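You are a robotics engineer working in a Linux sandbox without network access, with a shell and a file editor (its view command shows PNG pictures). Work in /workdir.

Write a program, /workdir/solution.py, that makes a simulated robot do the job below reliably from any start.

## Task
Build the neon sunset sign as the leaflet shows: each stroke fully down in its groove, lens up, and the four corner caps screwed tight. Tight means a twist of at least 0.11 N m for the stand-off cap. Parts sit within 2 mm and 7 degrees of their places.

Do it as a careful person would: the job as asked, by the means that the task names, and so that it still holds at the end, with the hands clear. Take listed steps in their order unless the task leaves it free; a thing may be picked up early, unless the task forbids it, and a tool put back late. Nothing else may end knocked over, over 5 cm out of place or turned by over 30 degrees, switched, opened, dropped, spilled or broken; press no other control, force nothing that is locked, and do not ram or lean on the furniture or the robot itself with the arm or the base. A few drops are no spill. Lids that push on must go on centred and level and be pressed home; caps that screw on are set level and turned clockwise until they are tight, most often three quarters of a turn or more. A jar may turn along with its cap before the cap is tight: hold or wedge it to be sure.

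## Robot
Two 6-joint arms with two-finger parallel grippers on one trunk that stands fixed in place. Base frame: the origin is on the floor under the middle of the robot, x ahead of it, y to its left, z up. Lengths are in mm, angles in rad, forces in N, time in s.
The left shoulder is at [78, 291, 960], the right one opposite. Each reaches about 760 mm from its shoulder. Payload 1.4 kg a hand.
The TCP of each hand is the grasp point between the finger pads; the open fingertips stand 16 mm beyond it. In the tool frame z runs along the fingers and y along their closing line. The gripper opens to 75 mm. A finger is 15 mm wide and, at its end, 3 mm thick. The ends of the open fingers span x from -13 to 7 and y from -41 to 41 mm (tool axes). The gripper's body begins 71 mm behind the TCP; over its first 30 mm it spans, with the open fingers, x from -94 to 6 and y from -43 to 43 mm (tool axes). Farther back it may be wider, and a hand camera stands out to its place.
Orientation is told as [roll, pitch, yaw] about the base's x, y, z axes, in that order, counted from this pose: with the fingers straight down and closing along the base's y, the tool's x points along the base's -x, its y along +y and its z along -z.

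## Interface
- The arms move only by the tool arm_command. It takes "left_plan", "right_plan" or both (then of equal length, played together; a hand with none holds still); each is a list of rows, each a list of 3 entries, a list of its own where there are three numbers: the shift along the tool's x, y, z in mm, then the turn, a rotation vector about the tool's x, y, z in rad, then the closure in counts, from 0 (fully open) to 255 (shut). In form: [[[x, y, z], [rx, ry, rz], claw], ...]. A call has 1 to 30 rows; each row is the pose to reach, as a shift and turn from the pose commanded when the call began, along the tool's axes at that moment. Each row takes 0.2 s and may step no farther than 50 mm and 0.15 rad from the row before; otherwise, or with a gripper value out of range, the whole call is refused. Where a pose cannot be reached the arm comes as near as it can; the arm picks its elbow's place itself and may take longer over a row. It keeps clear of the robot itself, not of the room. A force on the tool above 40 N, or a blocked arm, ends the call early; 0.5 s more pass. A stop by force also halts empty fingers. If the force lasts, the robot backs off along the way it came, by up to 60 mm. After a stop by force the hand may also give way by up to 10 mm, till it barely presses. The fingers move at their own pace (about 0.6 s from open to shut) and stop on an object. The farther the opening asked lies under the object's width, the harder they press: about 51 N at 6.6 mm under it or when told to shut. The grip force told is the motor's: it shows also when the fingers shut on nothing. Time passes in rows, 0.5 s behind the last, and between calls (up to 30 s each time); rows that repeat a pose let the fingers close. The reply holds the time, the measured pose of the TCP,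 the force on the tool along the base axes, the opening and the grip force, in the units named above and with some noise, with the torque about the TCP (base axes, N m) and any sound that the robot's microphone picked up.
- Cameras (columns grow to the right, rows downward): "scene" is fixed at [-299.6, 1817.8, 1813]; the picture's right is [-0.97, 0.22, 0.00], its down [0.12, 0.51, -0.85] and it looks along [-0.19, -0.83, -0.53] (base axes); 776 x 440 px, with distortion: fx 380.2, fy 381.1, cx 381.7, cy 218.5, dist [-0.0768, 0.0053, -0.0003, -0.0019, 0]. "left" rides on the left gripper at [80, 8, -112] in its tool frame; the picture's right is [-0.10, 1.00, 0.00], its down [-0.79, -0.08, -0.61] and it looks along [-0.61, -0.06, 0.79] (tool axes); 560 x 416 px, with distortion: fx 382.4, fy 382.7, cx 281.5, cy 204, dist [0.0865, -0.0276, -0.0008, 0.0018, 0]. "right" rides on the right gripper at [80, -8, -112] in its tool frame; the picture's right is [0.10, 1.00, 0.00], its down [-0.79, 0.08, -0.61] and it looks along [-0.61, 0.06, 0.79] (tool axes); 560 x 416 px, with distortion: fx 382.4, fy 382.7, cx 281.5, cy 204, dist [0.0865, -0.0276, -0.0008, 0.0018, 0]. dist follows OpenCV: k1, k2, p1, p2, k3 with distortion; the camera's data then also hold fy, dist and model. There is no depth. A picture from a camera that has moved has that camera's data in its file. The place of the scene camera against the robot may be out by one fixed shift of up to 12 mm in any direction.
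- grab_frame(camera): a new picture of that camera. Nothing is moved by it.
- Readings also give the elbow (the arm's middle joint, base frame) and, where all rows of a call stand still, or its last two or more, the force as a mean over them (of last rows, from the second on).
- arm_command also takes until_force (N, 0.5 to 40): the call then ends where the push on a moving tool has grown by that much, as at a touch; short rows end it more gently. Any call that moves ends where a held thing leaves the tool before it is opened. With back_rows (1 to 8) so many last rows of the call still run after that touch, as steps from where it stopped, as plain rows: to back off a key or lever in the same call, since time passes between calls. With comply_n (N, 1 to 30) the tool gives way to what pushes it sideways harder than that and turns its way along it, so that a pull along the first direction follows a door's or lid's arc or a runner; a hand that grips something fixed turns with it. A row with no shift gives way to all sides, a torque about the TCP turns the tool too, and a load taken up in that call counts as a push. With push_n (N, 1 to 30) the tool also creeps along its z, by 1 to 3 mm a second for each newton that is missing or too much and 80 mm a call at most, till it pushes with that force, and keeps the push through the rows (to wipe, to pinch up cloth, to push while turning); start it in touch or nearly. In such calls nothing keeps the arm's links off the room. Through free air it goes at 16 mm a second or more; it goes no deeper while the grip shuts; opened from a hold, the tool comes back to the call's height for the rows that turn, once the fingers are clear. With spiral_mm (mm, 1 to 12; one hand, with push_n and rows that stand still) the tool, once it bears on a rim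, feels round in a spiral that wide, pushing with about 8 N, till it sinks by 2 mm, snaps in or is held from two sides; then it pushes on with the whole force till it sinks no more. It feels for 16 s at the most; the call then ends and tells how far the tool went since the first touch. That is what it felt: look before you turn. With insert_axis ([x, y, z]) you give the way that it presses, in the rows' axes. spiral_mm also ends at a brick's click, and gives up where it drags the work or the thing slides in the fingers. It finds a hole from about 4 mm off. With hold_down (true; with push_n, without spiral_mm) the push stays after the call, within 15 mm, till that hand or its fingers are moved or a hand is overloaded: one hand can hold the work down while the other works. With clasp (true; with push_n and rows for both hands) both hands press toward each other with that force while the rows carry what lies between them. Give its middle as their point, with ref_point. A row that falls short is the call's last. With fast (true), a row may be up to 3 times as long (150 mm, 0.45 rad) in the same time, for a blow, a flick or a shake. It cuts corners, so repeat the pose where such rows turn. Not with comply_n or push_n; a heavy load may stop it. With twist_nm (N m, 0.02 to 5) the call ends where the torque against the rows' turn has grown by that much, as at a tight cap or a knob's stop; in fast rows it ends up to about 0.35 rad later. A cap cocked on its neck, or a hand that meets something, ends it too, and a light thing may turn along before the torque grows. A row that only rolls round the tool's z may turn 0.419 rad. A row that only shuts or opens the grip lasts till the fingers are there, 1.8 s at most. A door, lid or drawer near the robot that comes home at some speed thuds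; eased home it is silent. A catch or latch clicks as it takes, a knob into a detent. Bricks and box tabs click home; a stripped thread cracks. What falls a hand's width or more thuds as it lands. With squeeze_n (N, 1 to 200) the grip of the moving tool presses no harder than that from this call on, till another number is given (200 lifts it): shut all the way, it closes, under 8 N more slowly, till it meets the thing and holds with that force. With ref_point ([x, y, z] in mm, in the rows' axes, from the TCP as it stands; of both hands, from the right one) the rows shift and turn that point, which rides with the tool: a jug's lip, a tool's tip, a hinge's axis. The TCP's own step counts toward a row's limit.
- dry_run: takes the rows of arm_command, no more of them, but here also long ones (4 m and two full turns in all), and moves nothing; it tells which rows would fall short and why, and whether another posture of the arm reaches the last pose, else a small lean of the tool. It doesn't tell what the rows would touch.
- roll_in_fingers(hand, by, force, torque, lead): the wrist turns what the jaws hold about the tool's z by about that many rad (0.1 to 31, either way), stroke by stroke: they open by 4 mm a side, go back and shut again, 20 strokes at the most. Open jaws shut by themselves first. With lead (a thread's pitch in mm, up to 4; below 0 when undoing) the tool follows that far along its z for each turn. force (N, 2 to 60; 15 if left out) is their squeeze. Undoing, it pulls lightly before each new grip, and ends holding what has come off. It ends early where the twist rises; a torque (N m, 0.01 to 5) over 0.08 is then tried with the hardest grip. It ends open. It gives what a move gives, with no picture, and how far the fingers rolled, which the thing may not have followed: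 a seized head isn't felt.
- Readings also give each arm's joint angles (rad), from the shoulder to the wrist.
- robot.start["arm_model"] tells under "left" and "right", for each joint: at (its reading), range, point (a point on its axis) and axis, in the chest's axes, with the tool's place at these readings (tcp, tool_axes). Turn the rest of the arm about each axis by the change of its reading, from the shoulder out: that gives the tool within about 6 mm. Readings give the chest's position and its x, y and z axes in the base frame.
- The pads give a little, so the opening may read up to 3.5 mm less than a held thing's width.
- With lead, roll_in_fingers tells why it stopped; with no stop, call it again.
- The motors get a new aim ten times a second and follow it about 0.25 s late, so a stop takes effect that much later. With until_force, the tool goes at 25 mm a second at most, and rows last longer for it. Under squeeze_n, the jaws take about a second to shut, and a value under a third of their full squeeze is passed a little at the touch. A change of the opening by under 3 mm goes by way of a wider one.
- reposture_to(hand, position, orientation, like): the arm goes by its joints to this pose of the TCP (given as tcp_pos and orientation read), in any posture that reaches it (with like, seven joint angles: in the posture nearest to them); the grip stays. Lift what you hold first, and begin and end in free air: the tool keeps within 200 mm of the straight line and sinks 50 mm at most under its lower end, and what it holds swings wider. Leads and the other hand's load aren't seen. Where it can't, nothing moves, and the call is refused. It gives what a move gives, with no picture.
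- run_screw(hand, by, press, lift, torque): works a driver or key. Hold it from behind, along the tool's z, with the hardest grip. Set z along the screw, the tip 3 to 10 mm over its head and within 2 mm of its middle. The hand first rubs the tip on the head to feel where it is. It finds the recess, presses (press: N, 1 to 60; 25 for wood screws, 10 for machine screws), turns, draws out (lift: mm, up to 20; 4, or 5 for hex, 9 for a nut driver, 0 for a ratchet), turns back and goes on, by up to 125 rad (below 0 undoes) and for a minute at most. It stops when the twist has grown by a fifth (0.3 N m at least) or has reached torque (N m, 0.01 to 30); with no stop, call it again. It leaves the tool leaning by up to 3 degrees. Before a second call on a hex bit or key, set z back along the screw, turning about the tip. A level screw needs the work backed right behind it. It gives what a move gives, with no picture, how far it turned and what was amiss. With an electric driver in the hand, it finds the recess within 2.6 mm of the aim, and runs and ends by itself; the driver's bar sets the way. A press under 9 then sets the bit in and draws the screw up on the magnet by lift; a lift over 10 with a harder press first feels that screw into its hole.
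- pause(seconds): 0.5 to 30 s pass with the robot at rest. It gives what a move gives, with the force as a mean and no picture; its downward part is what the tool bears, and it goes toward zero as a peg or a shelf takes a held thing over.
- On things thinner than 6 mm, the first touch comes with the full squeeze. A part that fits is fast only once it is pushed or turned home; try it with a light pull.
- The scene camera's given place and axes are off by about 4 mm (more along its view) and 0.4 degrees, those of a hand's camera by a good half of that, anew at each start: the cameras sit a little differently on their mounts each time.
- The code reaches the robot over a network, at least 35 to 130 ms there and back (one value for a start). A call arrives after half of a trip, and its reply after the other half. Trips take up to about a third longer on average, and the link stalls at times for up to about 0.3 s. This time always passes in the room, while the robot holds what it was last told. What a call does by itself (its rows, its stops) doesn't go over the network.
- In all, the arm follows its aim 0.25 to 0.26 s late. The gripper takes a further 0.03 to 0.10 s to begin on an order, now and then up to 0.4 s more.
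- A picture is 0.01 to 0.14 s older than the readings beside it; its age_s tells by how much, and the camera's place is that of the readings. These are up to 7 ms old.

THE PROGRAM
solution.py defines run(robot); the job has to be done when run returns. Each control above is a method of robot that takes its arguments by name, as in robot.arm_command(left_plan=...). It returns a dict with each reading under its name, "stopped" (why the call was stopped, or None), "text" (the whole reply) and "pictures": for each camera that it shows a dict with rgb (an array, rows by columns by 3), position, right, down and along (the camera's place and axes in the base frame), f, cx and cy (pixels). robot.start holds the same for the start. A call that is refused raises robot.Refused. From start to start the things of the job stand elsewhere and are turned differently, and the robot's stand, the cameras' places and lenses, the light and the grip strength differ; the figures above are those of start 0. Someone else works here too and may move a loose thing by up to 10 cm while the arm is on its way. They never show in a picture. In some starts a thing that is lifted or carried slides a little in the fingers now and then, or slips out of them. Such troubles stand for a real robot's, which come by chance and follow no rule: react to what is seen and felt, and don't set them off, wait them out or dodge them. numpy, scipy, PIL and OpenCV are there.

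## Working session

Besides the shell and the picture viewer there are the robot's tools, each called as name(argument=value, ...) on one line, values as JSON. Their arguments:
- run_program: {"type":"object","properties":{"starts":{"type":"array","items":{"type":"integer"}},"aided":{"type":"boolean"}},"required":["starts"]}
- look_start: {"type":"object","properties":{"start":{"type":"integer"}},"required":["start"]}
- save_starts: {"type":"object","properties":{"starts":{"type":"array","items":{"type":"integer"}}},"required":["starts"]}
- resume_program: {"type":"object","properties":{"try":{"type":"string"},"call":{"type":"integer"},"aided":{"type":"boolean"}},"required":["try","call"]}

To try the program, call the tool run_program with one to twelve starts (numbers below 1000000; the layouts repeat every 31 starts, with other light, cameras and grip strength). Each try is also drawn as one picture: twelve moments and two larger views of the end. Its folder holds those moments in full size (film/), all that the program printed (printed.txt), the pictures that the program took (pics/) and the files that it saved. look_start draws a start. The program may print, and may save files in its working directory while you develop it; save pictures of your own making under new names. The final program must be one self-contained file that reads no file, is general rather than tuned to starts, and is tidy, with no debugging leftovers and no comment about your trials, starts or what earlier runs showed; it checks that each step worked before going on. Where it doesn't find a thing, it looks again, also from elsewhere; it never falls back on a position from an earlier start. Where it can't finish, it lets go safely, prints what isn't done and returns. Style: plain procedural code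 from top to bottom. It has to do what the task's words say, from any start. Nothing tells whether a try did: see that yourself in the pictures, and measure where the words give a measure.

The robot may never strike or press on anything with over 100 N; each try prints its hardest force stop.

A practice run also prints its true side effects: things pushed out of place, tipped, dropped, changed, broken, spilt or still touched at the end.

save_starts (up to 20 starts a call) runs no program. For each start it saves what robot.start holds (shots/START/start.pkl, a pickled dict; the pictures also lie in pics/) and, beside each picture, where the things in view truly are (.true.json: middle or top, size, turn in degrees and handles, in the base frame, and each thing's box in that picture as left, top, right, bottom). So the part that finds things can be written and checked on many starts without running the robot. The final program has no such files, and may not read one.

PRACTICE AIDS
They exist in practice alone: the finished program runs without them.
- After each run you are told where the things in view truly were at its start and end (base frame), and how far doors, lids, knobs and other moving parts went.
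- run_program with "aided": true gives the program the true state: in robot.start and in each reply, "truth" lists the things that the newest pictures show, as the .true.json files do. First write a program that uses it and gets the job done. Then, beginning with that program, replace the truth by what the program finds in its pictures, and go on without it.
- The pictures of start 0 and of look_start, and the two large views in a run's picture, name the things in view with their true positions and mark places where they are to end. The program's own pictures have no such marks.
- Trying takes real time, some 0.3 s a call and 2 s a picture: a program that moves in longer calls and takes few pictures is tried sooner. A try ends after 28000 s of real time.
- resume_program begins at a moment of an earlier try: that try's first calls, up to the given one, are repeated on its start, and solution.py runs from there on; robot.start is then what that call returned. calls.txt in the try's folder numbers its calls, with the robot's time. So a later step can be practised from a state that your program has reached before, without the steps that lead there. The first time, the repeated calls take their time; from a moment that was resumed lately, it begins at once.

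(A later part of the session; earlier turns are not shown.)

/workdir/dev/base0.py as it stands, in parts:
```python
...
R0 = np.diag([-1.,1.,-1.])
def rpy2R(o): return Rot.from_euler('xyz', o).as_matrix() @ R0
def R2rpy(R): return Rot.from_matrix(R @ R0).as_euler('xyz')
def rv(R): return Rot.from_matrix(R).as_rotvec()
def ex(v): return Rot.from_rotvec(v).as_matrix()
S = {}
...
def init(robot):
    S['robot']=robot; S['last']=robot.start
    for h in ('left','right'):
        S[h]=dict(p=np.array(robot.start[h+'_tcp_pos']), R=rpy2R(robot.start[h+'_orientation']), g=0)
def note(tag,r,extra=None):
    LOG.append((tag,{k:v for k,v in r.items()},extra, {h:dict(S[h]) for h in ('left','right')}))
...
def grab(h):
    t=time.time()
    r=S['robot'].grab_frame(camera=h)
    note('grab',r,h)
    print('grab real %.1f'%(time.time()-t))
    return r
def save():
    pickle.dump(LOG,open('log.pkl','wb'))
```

run_program(starts=[0], aided=true)

```text
start 0: the program ran to its end; ended at 23 s after 28 calls; force stops 0; side effects: none; picture: runs/004_start0/film.png
truly, at the start (base frame, mm): grooved backboard middle [498.0, -26.0, 760.0], turned -95.0 degrees; neon sun middle [485.0, 318.0, 748.0], turned 123.0 degrees; neon ray middle [432.0, 231.0, 748.0], turned -164.0 degrees; neon ray middle [346.0, 328.0, 748.0], turned -123.0 degrees; neon ray middle [341.0, -314.0, 748.0], turned 141.0 degrees; neon ray middle [396.0, -432.0, 748.0], turned 116.0 degrees; neon ray middle [322.0, -129.0, 748.0], turned -109.0 degrees; neon hull middle [475.0, -391.0, 748.0], turned -165.0 degrees; neon mainsail middle [698.0, 337.0, 748.0], turned 20.0 degrees; neon jib middle [431.0, -315.0, 748.0], turned -90.0 degrees; long neon wave middle [331.0, 227.0, 748.0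], turned 41.0 degrees; long neon wave middle [654.0, -364.0, 748.0], turned 99.0 degrees; long neon wave middle [428.0, 419.0, 748.0], turned 50.0 degrees; short neon wave middle [620.0, 262.0, 748.0], turned 97.0 degrees; neon gull middle [574.0, -411.0, 748.0], turned 160.0 degrees; neon gull middle [317.0, 46.0, 748.0], turned 12.0 degrees
truly, at the end (base frame, mm): grooved backboard middle [498.0, -26.0, 760.0], turned -95.0 degrees; neon sun middle [485.0, 318.0, 748.0], turned 123.0 degrees; neon ray middle [432.0, 231.0, 748.0], turned -164.0 degrees; neon ray middle [346.0, 328.0, 748.0], turned -123.0 degrees; neon hull middle [475.0, -391.0, 748.0], turned -165.0 degrees; neon mainsail middle [698.0, 337.0, 748.0], turned 20.0 degrees; neon jib middle [431.0, -315.0, 748.0], turned -90.0 degrees; long neon wave middle [331.0, 227.0, 748.0], turned 41.0 degrees; long neon wave middle [428.0, 419.0, 748.0], turned 50.0 degrees; short neon wave middle [620.0, 262.0, 748.0], turned 97.0 degrees; neon gull middle [317.0, 46.0, 748.0], turned 12.0 degrees; stand-off cap middle [566.0, 277.0, 747.0], turned -136.0 degrees; leaflet middle [797.0, 17.0, 873.0], turned -93.0 degrees; folded teal t-shirt middle [472.0, 647.0, 771.0], turned -89.0 degrees; folded teal t-shirt middle [464.0, 639.0, 750.0], turned -91.0 degrees
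[277.5, -438.8, 973.2]
right_orientation: [-0.018, 0.003, -0.002]
right_force: [0.2, 1.0, -0.1]
right_wrist_torque: [-0.01, -0.02, 0.0]
right_width: 75.0
right_grasp_force: 0.1
right_joint angles: [-0.478, 0.086, 0.0, 1.763, 1.286, 1.588, -0.476]
right_elbow: [98.7, -319.6, 1223.1]
left joints allow a turn about the tool's z of: [2.269, -1.92]
chest position: [-0.1, 0.1, 959.8]
chest axes: [[1.0, 0.0, 0.0], [0.0, 1.0, 0.0], [0.0, 0.0, 1.0]]
grab real 1.2
taken dict_keys(['stopped', 'text', 'taken', 'truth', 'pictures'])
left hand would fall short: row 2 (row 2: the arm is stretched; short by 254.0 mm and 0.0 rad; no clear posture reaches the last pose from here) dict_keys(['stopped', 'text', 'left hand would fall short', 'truth', 'pictures'])
move left n 5 real 1.6 t 3.7 stopped None pics [] dp [0.2 0.3 2.4] dR [-0.22  0.13 -0.14] F [-1.9, 1.8, -2.0] w 75.3
grab real 0.9
move left n 3 real 0.9 t 4.7 stopped None pics [] dp [-40.1  -2.9 -21.5] dR [ 0.5   1.22 -8.91] F [2.8, -1.7, -0.3] w 75.3
grab real 0.9
move left n 3 real 1.4 t 6.2 stopped None pics [] dp [-42.5   3.7  -4.1] dR [-0.34 -0.32 -8.71] F [-8.5, 5.6, -1.6] w 75.3
grab real 1.4
move left n 2 real 0.9 t 7.4 stopped None pics [] dp [-40.2   0.7  -7.1] dR [-0.1   0.07 -8.73] F [-0.2, 0.5, 0.6] w 75.3
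grab real 0.8
move left n 6 real 1.8 t 9.5 stopped None pics [] dp [-20.8  18.  -11.6] dR [ 0.32 -0.14 -8.2 ] F [3.0, -1.4, 1.3] w 75.3
grab real 0.9
move left n 7 real 1.6 t 11.7 stopped None pics [] dp [ 9.1 37.  -8.4] dR [-0.04 -0.51 -8.59] F [-1.9, 0.6, -3.0] w 75.3
move right n 11 real 3.2 t 14.7 stopped None pics [] dp [-2.  -0.9  0.2] dR [0.1  0.07 0.19] F [-1.6, -0.5, -0.6] w 75.0
grab real 1.0
move right n 3 real 1.1 t 16.1 stopped None pics [] dp [-0.6  1.5  3.2] dR [ 0.07 -0.34  0.32] F [0.7, 0.5, -0.2] w 75.0
grab real 0.9
move right n 2 real 1.0 t 17.4 stopped None pics [] dp [-0.9  0.8 -3.1] dR [-0.14  0.46  0.22] F [1.8, 1.0, -0.3] w 75.0
grab real 1.3
move right n 2 real 0.9 t 18.6 stopped None pics [] dp [-1.1  1.3  5.7] dR [ 0.07 -0.23  0.32] F [0.2, 0.0, 1.3] w 75.0
grab real 0.8
move right n 3 real 0.9 t 20.1 stopped None pics [] dp [-1.3  0.4  4.1] dR [ 0.18 -0.17  0.34] F [-3.7, -0.8, -1.0] w 75.0
grab real 0.9
move right n 2 real 0.7 t 21.3 stopped None pics [] dp [-0.5 -0.1 -6.2] dR [-0.11  0.57  0.38] F [0.1, -0.8, -0.6] w 75.0
grab real 0.8
move right n 2 real 1.0 t 22.8 stopped None pics [] dp [-2.2 -1.   0.7] dR [ 0.18 -0.11  0.34] F [-0.9, -0.7, -0.6] w 75.0
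grab real 1.2
```

```bash
cd /workdir/runs/004_start0; ls . pics; cat calls.txt | head -8; head -50 printed.txt; python3 -c "
import cv2,numpy as np,glob
fs=sorted(f for f in glob.glob('pics/*.png') if not '000' in f)
ims=[cv2.imread(f)[::-1,::-1] for f in fs]
while len(ims)%3: ims.append(ims[0]*0)
cv2.imwrite('/tmp/a.png',np.vstack([np.hstack(ims[i:i+3]) for i in range(0,len(ims),3)]))
"
```

```text
.:
calls.txt
film
film.png
log.pkl
pics
printed.txt
solution.py

pics:
000_left.json
000_left.png
000_right.json
000_right.png
000_scene.json
000_scene.png
002_left.json
002_left.png
005_left.json
005_left.png
007_left.json
007_left.png
010_left.json
010_left.png
012_left.json
012_left.png
014_left.json
014_left.png
018_right.json
018_right.png
020_right.json
020_right.png
023_right.json
023_right.png
025_right.json
025_right.png
027_right.json
027_right.png
029_right.json
029_right.png
032_right.json
032_right.png
1 1.8 s arm_command
2 1.8 s grab_frame
3 1.9 s dry_run
4 3.7 s arm_command
5 3.8 s grab_frame
6 4.7 s arm_command
7 4.8 s grab_frame
8 6.2 s arm_command
move left n 5 real 1.8 t 1.8 stopped None pics [] dp [-0.6 -1.2  3.1] dR [-0.51 -0.2  -0.18] F [1.2, -0.9, 1.3] w 75.3
t: 1.8
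left_tcp_pos: [449.4, 98.8, 963.1]
left_orientation: [-0.009, -0.606, -0.298]
left_force: [1.2, -0.9, 1.3]
left_wrist_torque: [0.01, 0.09, -0.04]
left_width: 75.3
left_grasp_force: 0.1
left_joint angles: [0.501, 0.262, 0.0, 1.663, 0.618, 1.677, 0.168]
left_elbow: [133.0, 257.7, 1216.4]
right_tcp_pos: [277.5, -438.8, 973.2]
right_orientation: [-0.018, 0.003, -0.002]
right_force: [0.2, 1.0, -0.1]
right_wrist_torque: [-0.01, -0.02, 0.0]
right_width: 75.0
right_grasp_force: 0.1
right_joint angles: [-0.478, 0.086, 0.0, 1.763, 1.286, 1.588, -0.476]
right_elbow: [98.7, -319.6, 1223.1]
left joints allow a turn about the tool's z of: [2.269, -1.92]
chest position: [-0.1, 0.1, 959.8]
chest axes: [[1.0, 0.0, 0.0], [0.0, 1.0, 0.0], [0.0, 0.0, 1.0]]
grab real 1.2
taken dict_keys(['stopped', 'text', 'taken', 'truth', 'pictures'])
left hand would fall short: row 2 (row 2: the arm is stretched; short by 254.0 mm and 0.0 rad; no clear posture reaches the last pose from here) dict_keys(['stopped', 'text', 'left hand would fall short', 'truth', 'pictures'])
move left n 5 real 1.6 t 3.7 stopped None pics [] dp [0.2 0.3 2.4] dR [-0.22  0.13 -0.14] F [-1.9, 1.8, -2.0] w 75.3
grab real 0.9
move left n 3 real 0.9 t 4.7 stopped None pics [] dp [-40.1  -2.9 -21.5] dR [ 0.5   1.22 -8.91] F [2.8, -1.7, -0.3] w 75.3
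grab real 0.9
move left n 3 real 1.4 t 6.2 stopped None pics [] dp [-42.5   3.7  -4.1] dR [-0.34 -0.32 -8.71] F [-8.5, 5.6, -1.6] w 75.3
grab real 1.4
move left n 2 real 0.9 t 7.4 stopped None pics [] dp [-40.2   0.7  -7.1] dR [-0.1   0.07 -8.73] F [-0.2, 0.5, 0.6] w 75.3
grab real 0.8
move left n 6 real 1.8 t 9.5 stopped None pics [] dp [-20.8  18.  -11.6] dR [ 0.32 -0.14 -8.2 ] F [3.0, -1.4, 1.3] w 75.3
grab real 0.9
move left n 7 real 1.6 t 11.7 stopped None pics [] dp [ 9.1 37.  -8.4] dR [-0.04 -0.51 -8.59] F [-1.9, 0.6, -3.0] w 75.3
move right n 11 real 3.2 t 14.7 stopped None pics [] dp [-2.  -0.9  0.2] dR [0.1  0.07 0.19] F [-1.6, -0.5, -0.6] w 75.0
grab real 1.0
move right n 3 real 1.1 t 16.1 stopped None pics [] dp [-0.6  1.5  3.2] dR [ 0.07 -0.34  0.32] F [0.7, 0.5, -0.2] w 75.0
grab real 0.9
move right n 2 real 1.0 t 17.4 stopped None pics [] dp [-0.9  0.8 -3.1] dR [-0.14  0.46  0.22] F [1.8, 1.0, -0.3] w 75.0
grab real 1.3
move right n 2 real 0.9 t 18.6 stopped None pics [] dp [-1.1  1.3  5.7] dR [ 0.07 -0.23  0.32] F [0.2, 0.0, 1.3] w 75.0
grab real 0.8
move right n 3 real 0.9 t 20.1 stopped None pics [] dp [-1.3  0.4  4.1] dR [ 0.18 -0.17  0.34] F [-3.7, -0.8, -1.0] w 75.0
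grab real 0.9
move right n 2 real 0.7 t 21.3 stopped None pics [] dp [-0.5 -0.1 -6.2] dR [-0.11  0.57  0.38] F [0.1, -0.8, -0.6] w 75.0
grab real 0.8
move right n 2 real 1.0 t 22.8 stopped None pics [] dp [-2.2 -1.   0.7] dR [ 0.18 -0.11  0.34] F [-0.9, -0.7, -0.6] w 75.0
grab real 1.2
```

View /tmp/a.png

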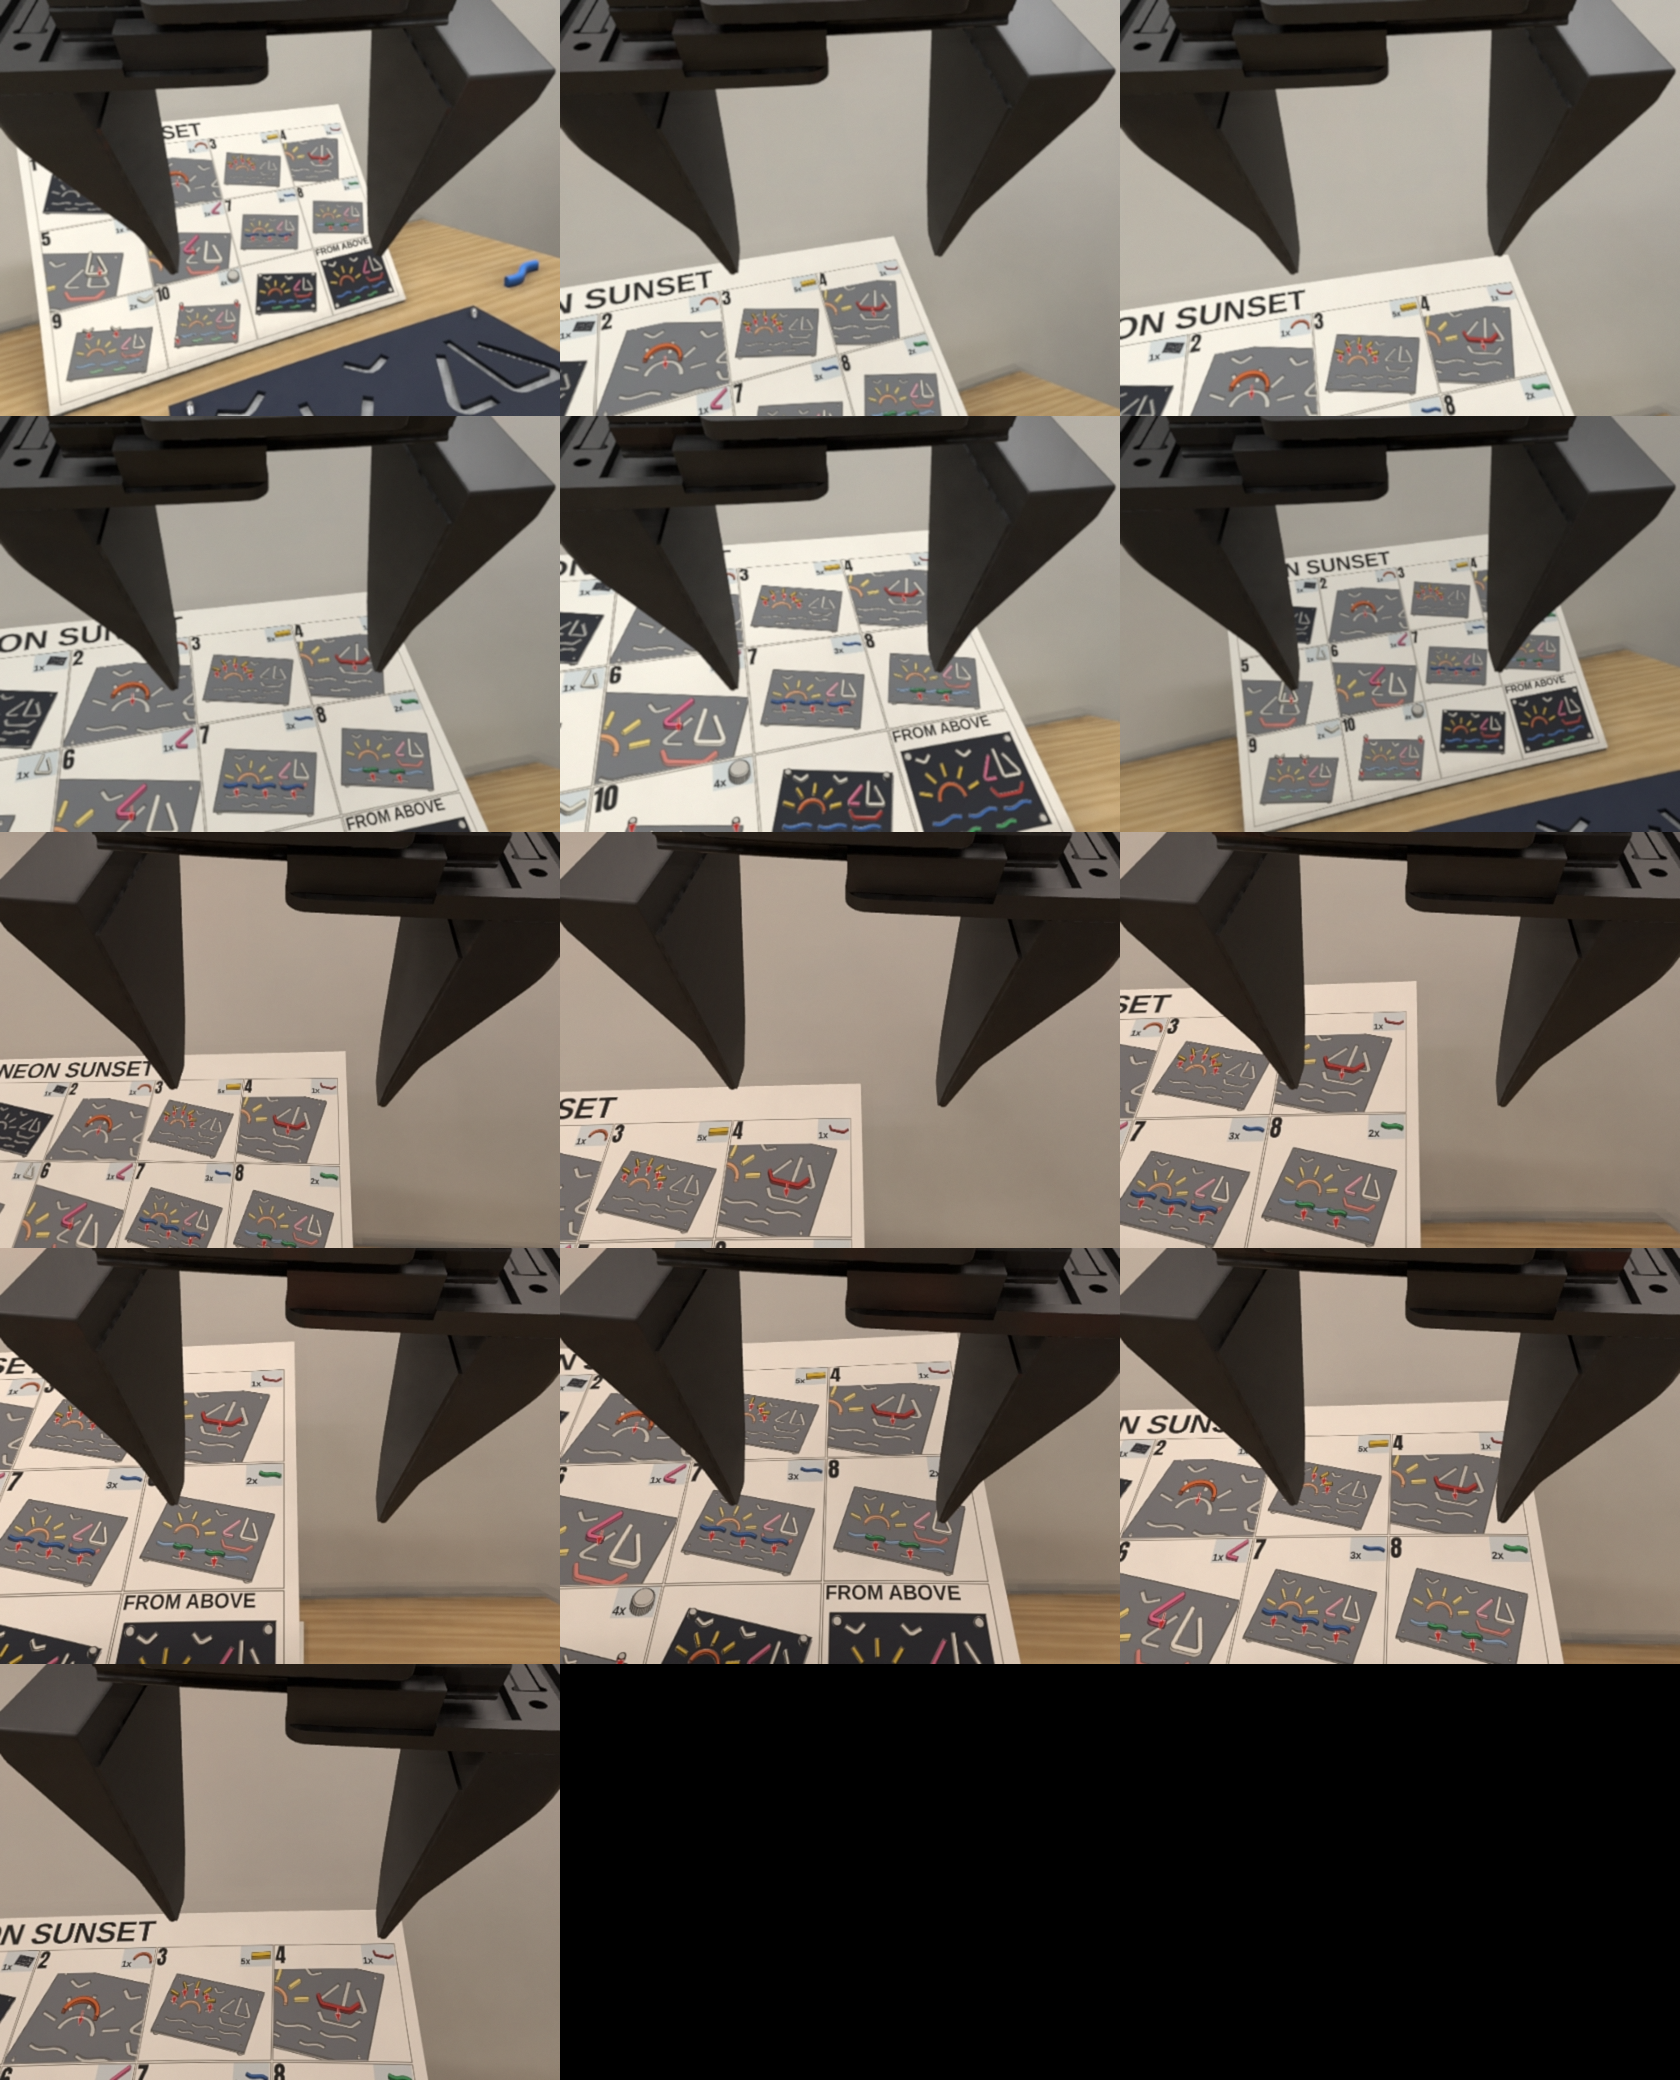

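View /workdir/runs/004_start0/film.png

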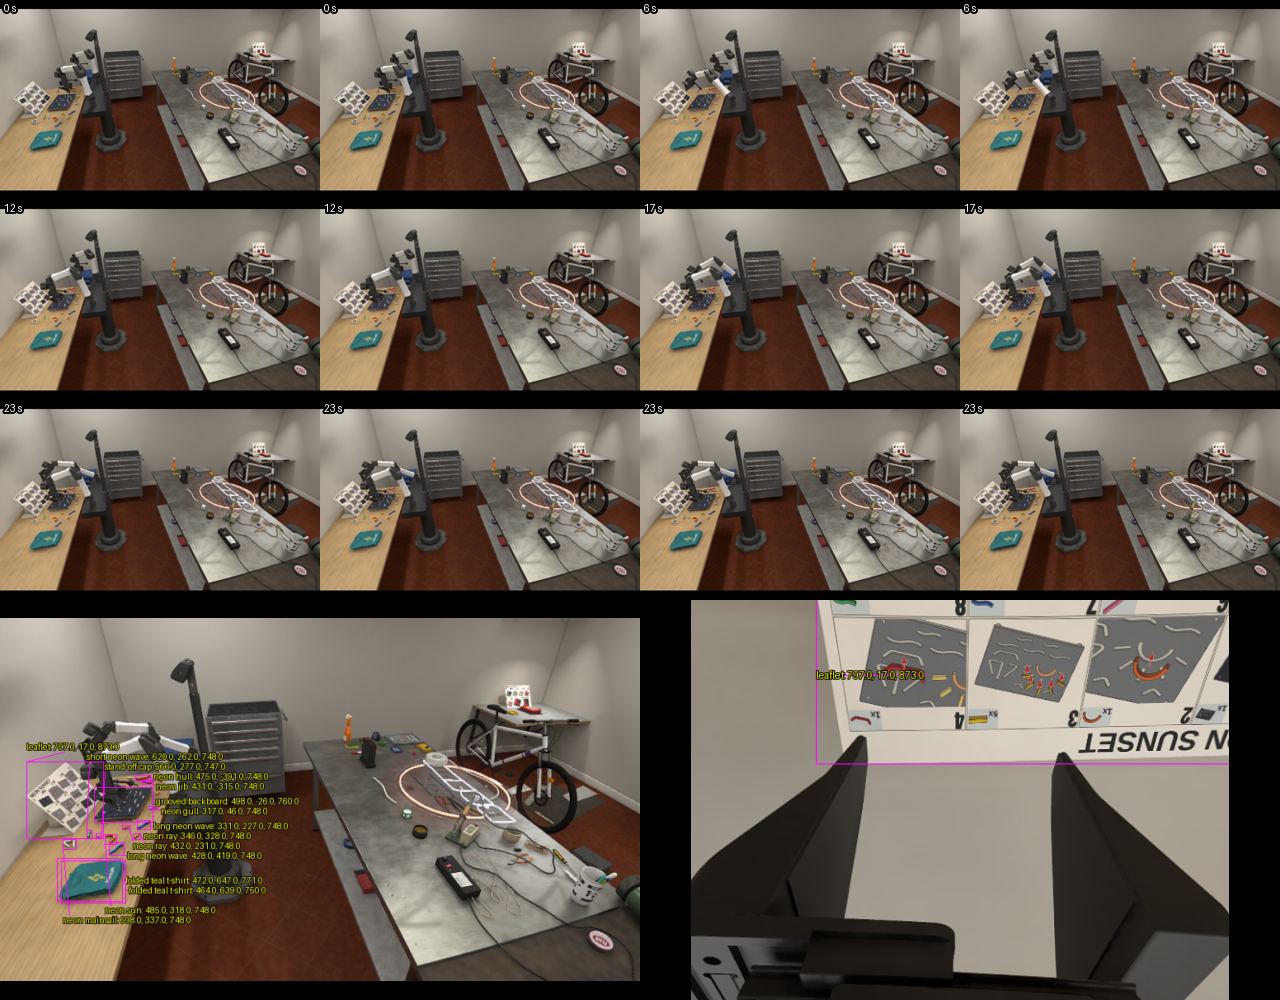

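```bash
cd /workdir; cat > dev/kin0.py <<'EOF'
import numpy as np, pickle
from base0 import *
def fk(m,q,chest):
    R=np.eye(3); t=np.zeros(3)
    for a,p,d in zip(m['axis'],m['point'],np.array(q)-m['at']):
        a=np.array(a); 
        if not a.any(): continue
        a=a/np.linalg.norm(a)
        Rj=ex(a*d); tj=np.array(p)-Rj@p
        t=R@tj+t; R=R@Rj
    return R@m['tcp']+t+chest, R@np.array(m['tool_axes']).T
if __name__=='__main__':
    st=pickle.load(open('/workdir/shots/0/start.pkl','rb'))
    L=pickle.load(open('/workdir/runs/004_start0/log.pkl','rb'))
    for tag,r,h,c in L:
        if tag=='move':
            p,R=fk(st['arm_model'][h],r[h+'_joint angles'],np.array(st['chest position']))
            print(h,r[h+'_joint angles'],np.round(p-r[h+'_tcp_pos'],1),np.round(np.degrees(rv(R@rpy2R(r[h+'_orientation']).T)),2))
    print(L[4][1]['text'])
    for s in range(5):
        st=pickle.load(open(f'/workdir/shots/{s}/start.pkl','rb'))
        for h in ['left','right']:
            m=st['arm_model'][h]
            q=[0,0,0,np.pi/2,np.pi/2,np.pi/2,0]
            p,R=fk(m,q,np.zeros(3))
            print(h,np.round(p,1),np.round(R2rpy(R),4), np.round(np.array(m['tcp'])+st['chest position']-st[h+'_tcp_pos'],1))
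EOF
cd dev; python3 kin0.py
```

```text
left [0.501, 0.262, 0.0, 1.663, 0.618, 1.677, 0.168] [ 0.  -0.2  0.1] [-0.03 -0.03  0.03]
left [0.588, 0.634, 0.0, 1.038, 0.59, 1.791, 0.185] [-0.2  0.6 -0.1] [-0.03 -0.01  0.07]
left [0.578, 1.04, 0.0, 0.298, 0.97, 1.895, 0.274] [0.5 0.3 0.2] [-0.08 -0.09 -0.06]
left [0.588, 0.829, 0.0, 0.97, 0.483, 1.908, 0.284] [ 0.1  0.1 -0.2] [ 0.03 -0.06  0.09]
left [0.59, 0.885, 0.0, 1.117, 0.29, 1.908, 0.284] [-0.1  0.2 -0.7] [ 0.08  0.05 -0.01]
left [0.45, 0.344, 0.0, 1.452, 0.768, 1.749, 0.253] [-0.2  0.4 -0.3] [0.09 0.03 0.08]
left [-0.089, 0.267, 0.0, 1.553, 1.312, 1.567, -0.241] [ 0.2 -0.3 -0.2] [-0.09 -0.05 -0.11]
right [0.335, 0.347, 0.0, 1.477, 0.431, 1.751, 0.148] [ 0.2 -0.4  0. ] [ 0.03 -0.05 -0.06]
right [0.248, 0.696, 0.0, 0.857, 0.698, 1.759, 0.152] [-0.3 -0.1 -0.2] [0.01 0.06 0.06]
right [0.248, 0.672, 0.0, 1.234, 0.358, 1.759, 0.154] [-0.1  0.6 -0.2] [ 0.14 -0.02  0.09]
right [0.248, 0.705, 0.0, 1.393, 0.152, 1.761, 0.154] [ 0.3 -0.2  0.2] [ 0.05 -0.13 -0.1 ]
right [0.414, 0.834, 0.0, 1.166, 0.281, 1.885, 0.264] [-0.1 -0.3 -0. ] [0.02 0.05 0.03]
right [0.414, 0.829, 0.0, 0.929, 0.536, 1.885, 0.264] [-0.2  0.5  0. ] [ 0.01 -0.01 -0.01]
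right [0.412, 1.002, 0.0, 0.295, 0.984, 1.883, 0.264] [ 0.  -0.2 -0.5] [0.09 0.03 0.  ]
t: 4.7
left_tcp_pos: [599.9, -2.9, 1018.5]
left_orientation: [0.011, -0.878, -0.164]
left_force: [2.8, -1.7, -0.3]
left_wrist_torque: [0.02, 0.07, -0.01]
left_width: 75.3
left_grasp_force: 0.1
left_joint angles: [0.578, 1.04, 0.0, 0.298, 0.97, 1.895, 0.274]
left_elbow: [266.5, 164.3, 1092.4]
left hand out of reach, approached as far as the arm can: row 2 (row 2: the arm is stretched; short by 12.0 mm and 0.052 rad)
right_tcp_pos: [277.5, -438.8, 973.2]
right_orientation: [-0.018, 0.003, -0.002]
right_force: [0.1, 0.5, 0.2]
right_wrist_torque: [0.01, -0.02, 0.01]
right_width: 75.0
right_grasp_force: 0.1
right_joint angles: [-0.478, 0.086, 0.0, 1.765, 1.286, 1.588, -0.476]
right_elbow: [98.7, -319.6, 1223.1]
left joints allow a turn about the tool's z of: [0.0, -1.745]
chest position: [-0.2, 0.1, 959.8]
chest axes: [[1.0, 0.0, 0.0001], [0.0, 1.0, 0.0], [-0.0001, 0.0, 1.0]]
left [281.  300.   83.7] [0.0001 0.0002 0.0001] [ 0.2  0.2 -0.2]
right [ 281.  -300.1   83.7] [ 0.     -0.0001 -0.    ] [ 0.   0.1 -0.3]
left [281.  300.   83.7] [ 0. -0.  0.] [-0.2  0.3 -0.3]
right [ 281.  -300.    83.7] [0.0001 0.     0.0001] [ 0.   0.1 -0.4]
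left [280.9 300.   83.7] [-0.0001  0.0001  0.    ] [0.  0.1 0.1]
right [ 281.  -300.    83.7] [ 0.      0.0001 -0.    ] [-0.1  0.   0. ]
left [281.  299.9  83.8] [ 0. -0.  0.] [ 0.2  0.  -0.2]
right [ 281.  -300.    83.8] [-0.     -0.0001 -0.    ] [0.3 0.  0.1]
left [280.9 300.   83.7] [ 0.0001 -0.      0.0001] [ 0.1 -0.1  0. ]
right [ 281.  -300.    83.6] [-0.0001  0.0001 -0.0001] [0.  0.  0.1]
```

```bash
cd /workdir; python3 - <<'EOF'
import pickle,numpy as np,sys
sys.path.insert(0,'dev')
from base0 import *
st=pickle.load(open('shots/0/start.pkl','rb'))
for h in ['left','right']:
    m=st['arm_model'][h]
    q=[0,0,0,np.pi/2,np.pi/2,np.pi/2,0]
    R=np.eye(3); t=np.zeros(3)
    for a,p,d in zip(m['axis'],m['point'],np.array(q)-m['at']):
        a=np.array(a)
        if not a.any(): continue
        a=a/np.linalg.norm(a)
        print(np.round(R@p+t,1),np.round(R@a,3))
        Rj=ex(a*d); tj=np.array(p)-Rj@p
        t=R@tj+t; R=R@Rj
# camera in tool frame per start
for s in range(6):
    st=pickle.load(open(f'shots/{s}/start.pkl','rb'))
    for h in ['left','right']:
        P=st['pictures'][h]; R=rpy2R(st[h+'_orientation'])
        print(s,h,np.round(R.T@(P['position']-st[h+'_tcp_pos']),1),np.round(R.T@P['right'],3),np.round(R.T@P['along'],3),P['f'],P['cx'],P['cy'],P['dist'],P['rgb'].shape)
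    P=st['pictures']['scene']; print('   ',P['position'],P['f'],P['rgb'].shape)
EOF
```

```text
[ 60.  300.  -40.9] [ 0.  0. -1.]
[ 79.9 300.   -0. ] [-0.  1.  0.]
[ 80. 300. 264.] [-0.  1.  0.]
[325. 300. 324.] [-0.  1.  0.]
[364.5 300.  250. ] [ 1.  0. -0.]
[325.  300.  214.7] [ 0. -0.  1.]
[  60.  -300.   -40.9] [0. 0. 1.]
[  80. -300.   -0.] [0. 1. 0.]
[  79.9 -300.   264. ] [0. 1. 0.]
[ 325. -300.  324.] [0. 1. 0.]
[ 364.5 -300.   250.1] [-1.  0. -0.]
[ 324.9 -300.   214.7] [ 0.  0. -1.]
0 left [  79.2    8.1 -112.6] [-0.099  0.995  0.   ] [-0.61  -0.061  0.79 ] 382.4 281.5 204.0 [ 0.0865 -0.0276 -0.0008  0.0018  0.    ] (416, 560, 3)
0 right [  79.8   -7.5 -111.7] [ 0.098  0.995 -0.001] [-0.609  0.061  0.791] 382.4 281.5 204.0 [ 0.0865 -0.0276 -0.0008  0.0018  0.    ] (416, 560, 3)
    [-299.6 1817.8 1813. ] 380.2 (440, 776, 3)
1 left [  79.6    8.  -112. ] [-0.097  0.995 -0.   ] [-0.611 -0.06   0.789] 382.4 281.5 204.0 [ 0.0865 -0.0276 -0.0008  0.0018  0.    ] (416, 560, 3)
1 right [  79.7   -8.  -111.8] [ 0.098  0.995 -0.   ] [-0.61   0.061  0.79 ] 382.4 281.5 204.0 [ 0.0865 -0.0276 -0.0008  0.0018  0.    ] (416, 560, 3)
    [-1478.5  1872.4  2176.9] 506.1 (440, 776, 3)
2 left [  79.5    8.  -112.6] [-0.098  0.995  0.001] [-0.608 -0.061  0.792] 382.4 281.5 204.0 [ 0.0865 -0.0276 -0.0008  0.0018  0.    ] (416, 560, 3)
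2 right [  79.9   -7.8 -112. ] [ 0.096  0.995 -0.001] [-0.607  0.059  0.792] 382.4 281.5 204.0 [ 0.0865 -0.0276 -0.0008  0.0018  0.    ] (416, 560, 3)
    [ -103.7 -1295.2  1952.4] 416.9 (440, 776, 3)
3 left [  79.5    7.8 -112.4] [-0.098  0.995 -0.003] [-0.61  -0.057  0.791] 382.4 281.5 204.0 [ 0.0865 -0.0276 -0.0008  0.0018  0.    ] (416, 560, 3)
3 right [  79.5   -8.4 -111.9] [ 0.097  0.995 -0.003] [-0.609  0.062  0.791] 382.4 281.5 204.0 [ 0.0865 -0.0276 -0.0008  0.0018  0.    ] (416, 560, 3)
    [ -908.2 -1355.7  2018.2] 405.5 (440, 776, 3)
4 left [  79.5    7.5 -112.4] [-0.094  0.996  0.002] [-0.608 -0.059  0.791] 382.4 281.5 204.0 [ 0.0865 -0.0276 -0.0008  0.0018  0.    ] (416, 560, 3)
4 right [  79.1   -8.1 -111.9] [0.098 0.995 0.001] [-0.609  0.059  0.791] 382.4 281.5 204.0 [ 0.0865 -0.0276 -0.0008  0.0018  0.    ] (416, 560, 3)
    [  -20.9 -1639.2  1196.2] 568.3 (440, 776, 3)
5 left [  79.8    7.8 -112.5] [-0.095  0.995 -0.001] [-0.608 -0.057  0.792] 382.4 281.5 204.0 [ 0.0865 -0.0276 -0.0008  0.0018  0.    ] (416, 560, 3)
5 right [  79.6   -8.2 -112. ] [ 0.1    0.995 -0.002] [-0.608  0.062  0.792] 382.4 281.5 204.0 [ 0.0865 -0.0276 -0.0008  0.0018  0.    ] (416, 560, 3)
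    [-1039.7  1946.2  2215.6] 469.8 (440, 776, 3)
```

```bash
cd /workdir; cat >> dev/base0.py <<'EOF'
SIDE={'left':1,'right':-1}
QLO=np.array([-2.58,-1.535,0.035,-1.535,0.035,-2.059]); QHI=np.array([3.01,2.059,3.054,1.535,3.106,2.059])
L1=264.0; L2=math.hypot(245,60); A2=math.atan2(60,245)
def ik(h,p,R):
    s=SIDE[h]
    w=p+R@np.array([-44,0,-166.3])-np.array([60,300*s,960])
    az=math.atan2(w[1],w[0])
    M=ex([0,0,-az])@R@R0   # = Ry(pitch) Rx(b) Rz(c)
    pitch,b,c=Rot.from_matrix(M).as_euler('YXZ')
    r=math.hypot(w[0],w[1])-20+74*math.sin(pitch); z=w[2]+74*math.cos(pitch)
    d=math.hypot(r,z)
    ca=(L1*L1+d*d-L2*L2)/(2*L1*d); cb=(L1*L1+L2*L2-d*d)/(2*L1*L2)
    if abs(ca)>1 or abs(cb)>1: return None
    q2=math.pi/2-math.atan2(z,r)-math.acos(ca)
    q3=math.pi-math.acos(cb)+A2
    q4=pitch-q2-(q3-math.pi/2)+math.pi/2
    return np.array([-s*az,q2,q3,q4,math.pi/2+s*b,s*c])
def okq(q,m=0.05): return q is not None and (q>QLO+m).all() and (q<QHI-m).all() and q[2]>0.45
CAMP={'left':np.array([79.6,8,-112.2]),'right':np.array([79.6,-8,-112.2])}
EOF
cd dev; python3 - <<'EOF'
from base0 import *
L=pickle.load(open('/workdir/runs/004_start0/log.pkl','rb'))
for tag,r,h,c in L:
    if tag=='move':
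        print(h,r[h+'_joint angles'],np.round(ik(h,np.array(r[h+'_tcp_pos']),rpy2R(r[h+'_orientation'])),3))
EOF
```

```text
left [0.501, 0.262, 0.0, 1.663, 0.618, 1.677, 0.168] [0.5   0.262 1.664 0.618 1.677 0.167]
left [0.588, 0.634, 0.0, 1.038, 0.59, 1.791, 0.185] [0.589 0.636 1.035 0.591 1.791 0.184]
left [0.578, 1.04, 0.0, 0.298, 0.97, 1.895, 0.274] [0.579 1.045 0.288 0.978 1.897 0.275]
left [0.588, 0.829, 0.0, 0.97, 0.483, 1.908, 0.284] [0.588 0.828 0.971 0.483 1.906 0.284]
left [0.59, 0.885, 0.0, 1.117, 0.29, 1.908, 0.284] [0.59  0.884 1.118 0.289 1.908 0.285]
left [0.45, 0.344, 0.0, 1.452, 0.768, 1.749, 0.253] [0.45  0.344 1.452 0.767 1.747 0.252]
left [-0.089, 0.267, 0.0, 1.553, 1.312, 1.567, -0.241] [-0.09   0.267  1.553  1.312  1.569 -0.24 ]
right [0.335, 0.347, 0.0, 1.477, 0.431, 1.751, 0.148] [0.336 0.347 1.477 0.432 1.751 0.148]
right [0.248, 0.696, 0.0, 0.857, 0.698, 1.759, 0.152] [0.249 0.696 0.857 0.697 1.761 0.153]
right [0.248, 0.672, 0.0, 1.234, 0.358, 1.759, 0.154] [0.248 0.672 1.233 0.359 1.761 0.153]
right [0.248, 0.705, 0.0, 1.393, 0.152, 1.761, 0.154] [0.248 0.705 1.393 0.154 1.76  0.153]
right [0.414, 0.834, 0.0, 1.166, 0.281, 1.885, 0.264] [0.415 0.834 1.166 0.28  1.886 0.264]
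right [0.414, 0.829, 0.0, 0.929, 0.536, 1.885, 0.264] [0.413 0.828 0.931 0.535 1.884 0.263]
right [0.412, 1.002, 0.0, 0.295, 0.984, 1.883, 0.264] [0.413 1.019 0.26  1.003 1.885 0.263]
```

```bash
cd /workdir; cat >> dev/base0.py <<'EOF'
def fk6(h,q):
    s=SIDE[h]; az=-s*q[0]; b=s*(q[4]-math.pi/2); c=s*q[5]
    e=q[1]+q[2]-A2; pitch=q[1]+q[2]+q[3]-math.pi
    r=20+L1*math.sin(q[1])+L2*math.sin(e)-74*math.sin(pitch); z=L1*math.cos(q[1])+L2*math.cos(e)-74*math.cos(pitch)
    R=ex([0,0,az])@Rot.from_euler('YXZ',[pitch,b,c]).as_matrix()@R0
    return np.array([60+r*math.cos(az),300*s+r*math.sin(az),960+z])+R@np.array([44,0,166.3]),R
def jmove(h,p,R,g=None,hold=2,**kw):
    c=S[h]; p=np.array(p,float)
    if g is None: g=c['g']
    qa=ik(h,c['p'],c['R']); qb=ik(h,p,R)
    for n in range(1,200):
        P=[fk6(h,qa+(qb-qa)*i/n) for i in range(n+1)]
        P=[(a+np.array([0,0,max(0,(c['p'][2]+(p[2]-c['p'][2])*i/n)-a[2])]),b) for i,(a,b) in enumerate(P)]
        if all(np.linalg.norm(P[i+1][0]-P[i][0])<48 and np.linalg.norm(rv(P[i][1].T@P[i+1][1]))<0.14 for i in range(n)): break
    P=P[1:]+[P[-1]]*hold
    while P:
        k=0
        while k<min(30,len(P)) and np.linalg.norm(rv(c['R'].T@P[k][1]))<1.5: k+=1
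        rows=[[list(c['R'].T@(a-c['p'])),list(rv(c['R'].T@b)),g] for a,b in P[:k]]
        r=S['robot'].arm_command(**{h+'_plan':rows},**kw)
        c['p'],c['R']=P[k-1]; P=P[k:]
        if 'out of reach' in r['text'] or r['stopped']: print(r['text'])
    c['g']=g; S['last']=r
    note('move',r,h)
    print('jmove',h,'n',n,'t',r['t'],'dp',np.round(np.array(r[h+'_tcp_pos'])-p,1),'dR',np.round(np.degrees(rv(rpy2R(r[h+'_orientation'])@R.T)),2),'F',r[h+'_force'],'w',r[h+'_width'])
    return r
EOF
cat dev/base0.py > solution.py; cat >> solution.py <<'EOF'
def view_pose(h,rng,B,yaw):
    while True:
        loc=ex([0,0,yaw])@np.array([rng.uniform(-130,130),rng.uniform(-90,90),0])
        tgt=B+loc
        az=math.atan2(tgt[1]-300*SIDE[h],tgt[0]-60)
        R=ex([0,0,az])@Rot.from_euler('YXZ',[rng.uniform(-0.9,0.3),rng.uniform(-.4,.4),rng.uniform(-1.9,1.9)]).as_matrix()@R0
        a=math.radians(rng.uniform(22,32))
        d=R@np.array([-math.sin(a),0,math.cos(a)])
        if d[2]>-0.7: continue
        p=tgt-d*rng.uniform(170,330)-R@CAMP[h]
        if p[2]<830 or p[0]>680: continue
        if okq(ik(h,p,R),0.1): return p,R
def run(robot):
    init(robot)
    rng=np.random.default_rng(1)
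    b=[t for t in robot.start['truth'] if 'board' in t['name']][0]
    B=np.array([*b['centre'][:2],770.]); yaw=math.radians(b['yaw'])
    for h in ('left','right'):
        jmove(h,[250,420*SIDE[h],980],rpy2R([0,0,0]))
    for h in ('left','right'):
        V=[view_pose(h,rng,B,yaw) for i in range(30)]
        V.sort(key=lambda v: ik(h,*v)[5])
        for i,(p,R) in enumerate(V):
            jmove(h,p,R,g=[0,255,0,225][i%4],hold=3); grab(h)
        jmove(h,[250,420*SIDE[h],980],rpy2R([0,0,0]),g=0)
    save()
EOF
cd dev; python3 -c "
from base0 import *
q=np.array([.3,.4,1.2,.8,1.9,.7])
for h in SIDE: print(ik(h,*fk6(h,q)))"
```

```text
[0.3 0.4 1.2 0.8 1.9 0.7]
[0.3 0.4 1.2 0.8 1.9 0.7]
```

run_program(starts=[0], aided=true)

```text
start 0: the program ran to its end; ended at 137 s after 126 calls; force stops 0; side effects: none; picture: runs/005_start0/film.png
truly, at the start (base frame, mm): grooved backboard middle [498.0, -26.0, 760.0], turned -95.0 degrees; neon sun middle [485.0, 318.0, 748.0], turned 123.0 degrees; neon ray middle [432.0, 231.0, 748.0], turned -164.0 degrees; neon ray middle [346.0, 328.0, 748.0], turned -123.0 degrees; neon ray middle [341.0, -314.0, 748.0], turned 141.0 degrees; neon ray middle [396.0, -432.0, 748.0], turned 116.0 degrees; neon ray middle [322.0, -129.0, 748.0], turned -109.0 degrees; neon hull middle [475.0, -391.0, 748.0], turned -165.0 degrees; neon mainsail middle [698.0, 337.0, 748.0], turned 20.0 degrees; neon jib middle [431.0, -315.0, 748.0], turned -90.0 degrees; long neon wave middle [331.0, 227.0, 748.0], turned 41.0 degrees; long neon wave middle [654.0, -364.0, 748.0], turned 99.0 degrees; long neon wave middle [428.0, 419.0, 748.0], turned 50.0 degrees; short neon wave middle [620.0, 262.0, 748.0],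 turned 97.0 degrees; neon gull middle [574.0, -411.0, 748.0], turned 160.0 degrees; neon gull middle [317.0, 46.0, 748.0], turned 12.0 degrees
truly, at the end (base frame, mm): grooved backboard middle [498.0, -26.0, 760.0], turned -95.0 degrees; neon sun middle [485.0, 318.0, 748.0], turned 123.0 degrees; neon ray middle [432.0, 231.0, 748.0], turned -164.0 degrees; neon ray middle [346.0, 328.0, 748.0], turned -123.0 degrees; neon ray middle [341.0, -314.0, 748.0], turned 141.0 degrees; neon ray middle [396.0, -432.0, 748.0], turned 116.0 degrees; neon ray middle [322.0, -129.0, 748.0], turned -109.0 degrees; neon hull middle [475.0, -391.0, 748.0], turned -165.0 degrees; neon mainsail middle [698.0, 337.0, 748.0], turned 20.0 degrees; neon jib middle [431.0, -315.0, 748.0], turned -90.0 degrees; long neon wave middle [331.0, 227.0, 748.0], turned 41.0 degrees; long neon wave middle [654.0, -364.0, 748.0], turned 99.0 degrees; long neon wave middle [428.0, 419.0, 748.0], turned 50.0 degrees; short neon wave middle [506.0, -301.0, 748.0], turned 131.0 degrees; short neon wave middle [620.0, 262.0, 748.0], turned 97.0 degrees; neon gull middle [574.0, -411.0, 748.0], turned 160.0 degrees
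-0.22 -0.45  0.21] F [-2.9, -0.5, -0.2] w 7.9
grab real 1.0
jmove right n 4 t 92.3 dp [-0.6 -0.1  1.8] dR [0.27 0.04 0.35] F [-1.9, -0.3, 0.0] w 75.0
grab real 1.0
jmove right n 4 t 94.3 dp [-1.1  1.1 -2.5] dR [-0.06  0.44  0.62] F [0.9, 0.4, 0.6] w 0.0
grab real 1.4
jmove right n 4 t 96.4 dp [-1.3 -1.7 -2.4] dR [-0.54  0.2   0.  ] F [0.6, 0.9, -0.7] w 74.9
grab real 1.0
jmove right n 2 t 98.0 dp [-0.3 -0.9  3.2] dR [-0.1  -0.53  0.17] F [-0.8, -2.1, -0.3] w 9.1
grab real 1.0
jmove right n 1 t 99.5 dp [ 0.1 -1.3  2.7] dR [ 0.22 -0.23  0.23] F [-1.3, -2.8, -0.1] w 74.9
grab real 1.4
jmove right n 5 t 101.7 dp [-1.4 -1.8 -3.1] dR [-0.63  0.27  0.12] F [1.9, 0.3, -0.6] w 0.2
grab real 0.9
jmove right n 4 t 103.8 dp [-1.1 -0.3 -1. ] dR [0.22 0.26 0.44] F [0.4, 0.8, -0.2] w 74.4
grab real 1.0
jmove right n 4 t 105.8 dp [-1.2 -0.1  1.7] dR [ 0.06 -0.62  0.36] F [-1.4, -0.2, 0.1] w 7.8
grab real 1.6
jmove right n 3 t 107.7 dp [-1.1 -0.5 -1.1] dR [-0.26  0.18  0.21] F [1.4, 1.3, -0.5] w 74.9
grab real 1.0
jmove right n 7 t 110.3 dp [ 1.2 -2.   3.2] dR [-0.11 -0.53  0.19] F [-2.5, -0.4, -0.1] w 0.1
grab real 0.9
jmove right n 4 t 112.3 dp [-0.8 -2.2 -3.6] dR [-0.49  0.41 -0.02] F [3.4, 1.0, -0.4] w 75.0
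grab real 1.4
jmove right n 4 t 114.4 dp [ 0.2  1.6 -1.8] dR [-0.01  0.22  0.27] F [0.8, 0.6, -0.3] w 8.9
grab real 1.0
jmove right n 4 t 116.4 dp [-1.3  0.  -3.2] dR [-0.13  0.48  0.14] F [-0.3, 0.2, -0.2] w 75.0
grab real 1.0
jmove right n 5 t 118.7 dp [-0.6 -0.3  1.3] dR [ 0.17 -0.32  0.24] F [-1.6, -0.7, -0.9] w 0.0
grab real 2.0
jmove right n 3 t 120.5 dp [ 1.3  0.3 -2.2] dR [-0.39 -0.13  0.13] F [1.7, 1.2, -0.6] w 75.0
grab real 1.1
jmove right n 3 t 122.4 dp [-2.2  0.6  1.2] dR [ 0.09 -0.06  0.26] F [-1.7, -0.1, -1.4] w 8.9
grab real 1.0
jmove right n 3 t 124.2 dp [ 0.1 -0.1  2.5] dR [ 0.38 -0.17  0.3 ] F [0.2, 0.2, 0.3] w 75.1
grab real 1.1
jmove right n 7 t 126.9 dp [-0.5  0.4 -2.1] dR [-0.39  0.03  0.08] F [0.8, 0.9, -0.9] w 0.1
grab real 1.9
jmove right n 2 t 128.5 dp [-1.3 -0.8  2.8] dR [-0.    0.02  0.06] F [-2.4, -1.1, 0.4] w 74.4
grab real 1.1
jmove right n 4 t 130.6 dp [-0.5 -1.   1.9] dR [ 0.21 -0.14 -0.02] F [-4.1, -2.4, -0.3] w 9.8
grab real 1.1
jmove right n 2 t 132.2 dp [-0.7 -0.7 -3.3] dR [-0.14  0.81 -0.04] F [1.2, 1.4, -0.2] w 74.9
grab real 1.0
jmove right n 3 t 134.1 dp [-0.6 -0.8 -1.6] dR [-0.41 -0.11  0.05] F [0.6, 1.8, -0.4] w 0.0
grab real 1.7
jmove right n 11 t 137.3 dp [ 0.8 -0.3 -0.7] dR [ 0.23  0.11 -0.11] F [0.5, 0.8, -0.9] w 75.2
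```

```bash
cd /workdir; cat > dev/sheet.py <<'EOF'
import cv2,numpy as np,sys
def sheet(ims,cols,out='/tmp/a.png',scale=1.0):
    ims=[cv2.resize(i,None,fx=scale,fy=scale,interpolation=cv2.INTER_AREA if scale<1 else cv2.INTER_CUBIC) for i in ims]
    H=max(i.shape[0] for i in ims); W=max(i.shape[1] for i in ims)
    ims=[cv2.copyMakeBorder(i,0,H-i.shape[0],0,W-i.shape[1],0) for i in ims]
    while len(ims)%cols: ims.append(ims[0]*0)
    cv2.imwrite(out,np.vstack([np.hstack(ims[i:i+cols]) for i in range(0,len(ims),cols)]))
if __name__=='__main__':
    cols=int(sys.argv[1]); sc=float(sys.argv[2])
    ims=[]
    for f in sys.argv[3:]:
        i=cv2.imread(f).copy(); cv2.putText(i,f.split('/')[-1][:-4],(5,i.shape[0]-8),0,0.6,(0,255,255),2); ims.append(i)
    sheet(ims,cols,scale=sc)
EOF
ls runs/005_start0/pics/*.png | wc -l; python3 dev/sheet.py 3 1 $(ls runs/005_start0/pics/*right.png | sed -n '10,15p')
```

```text
63
```

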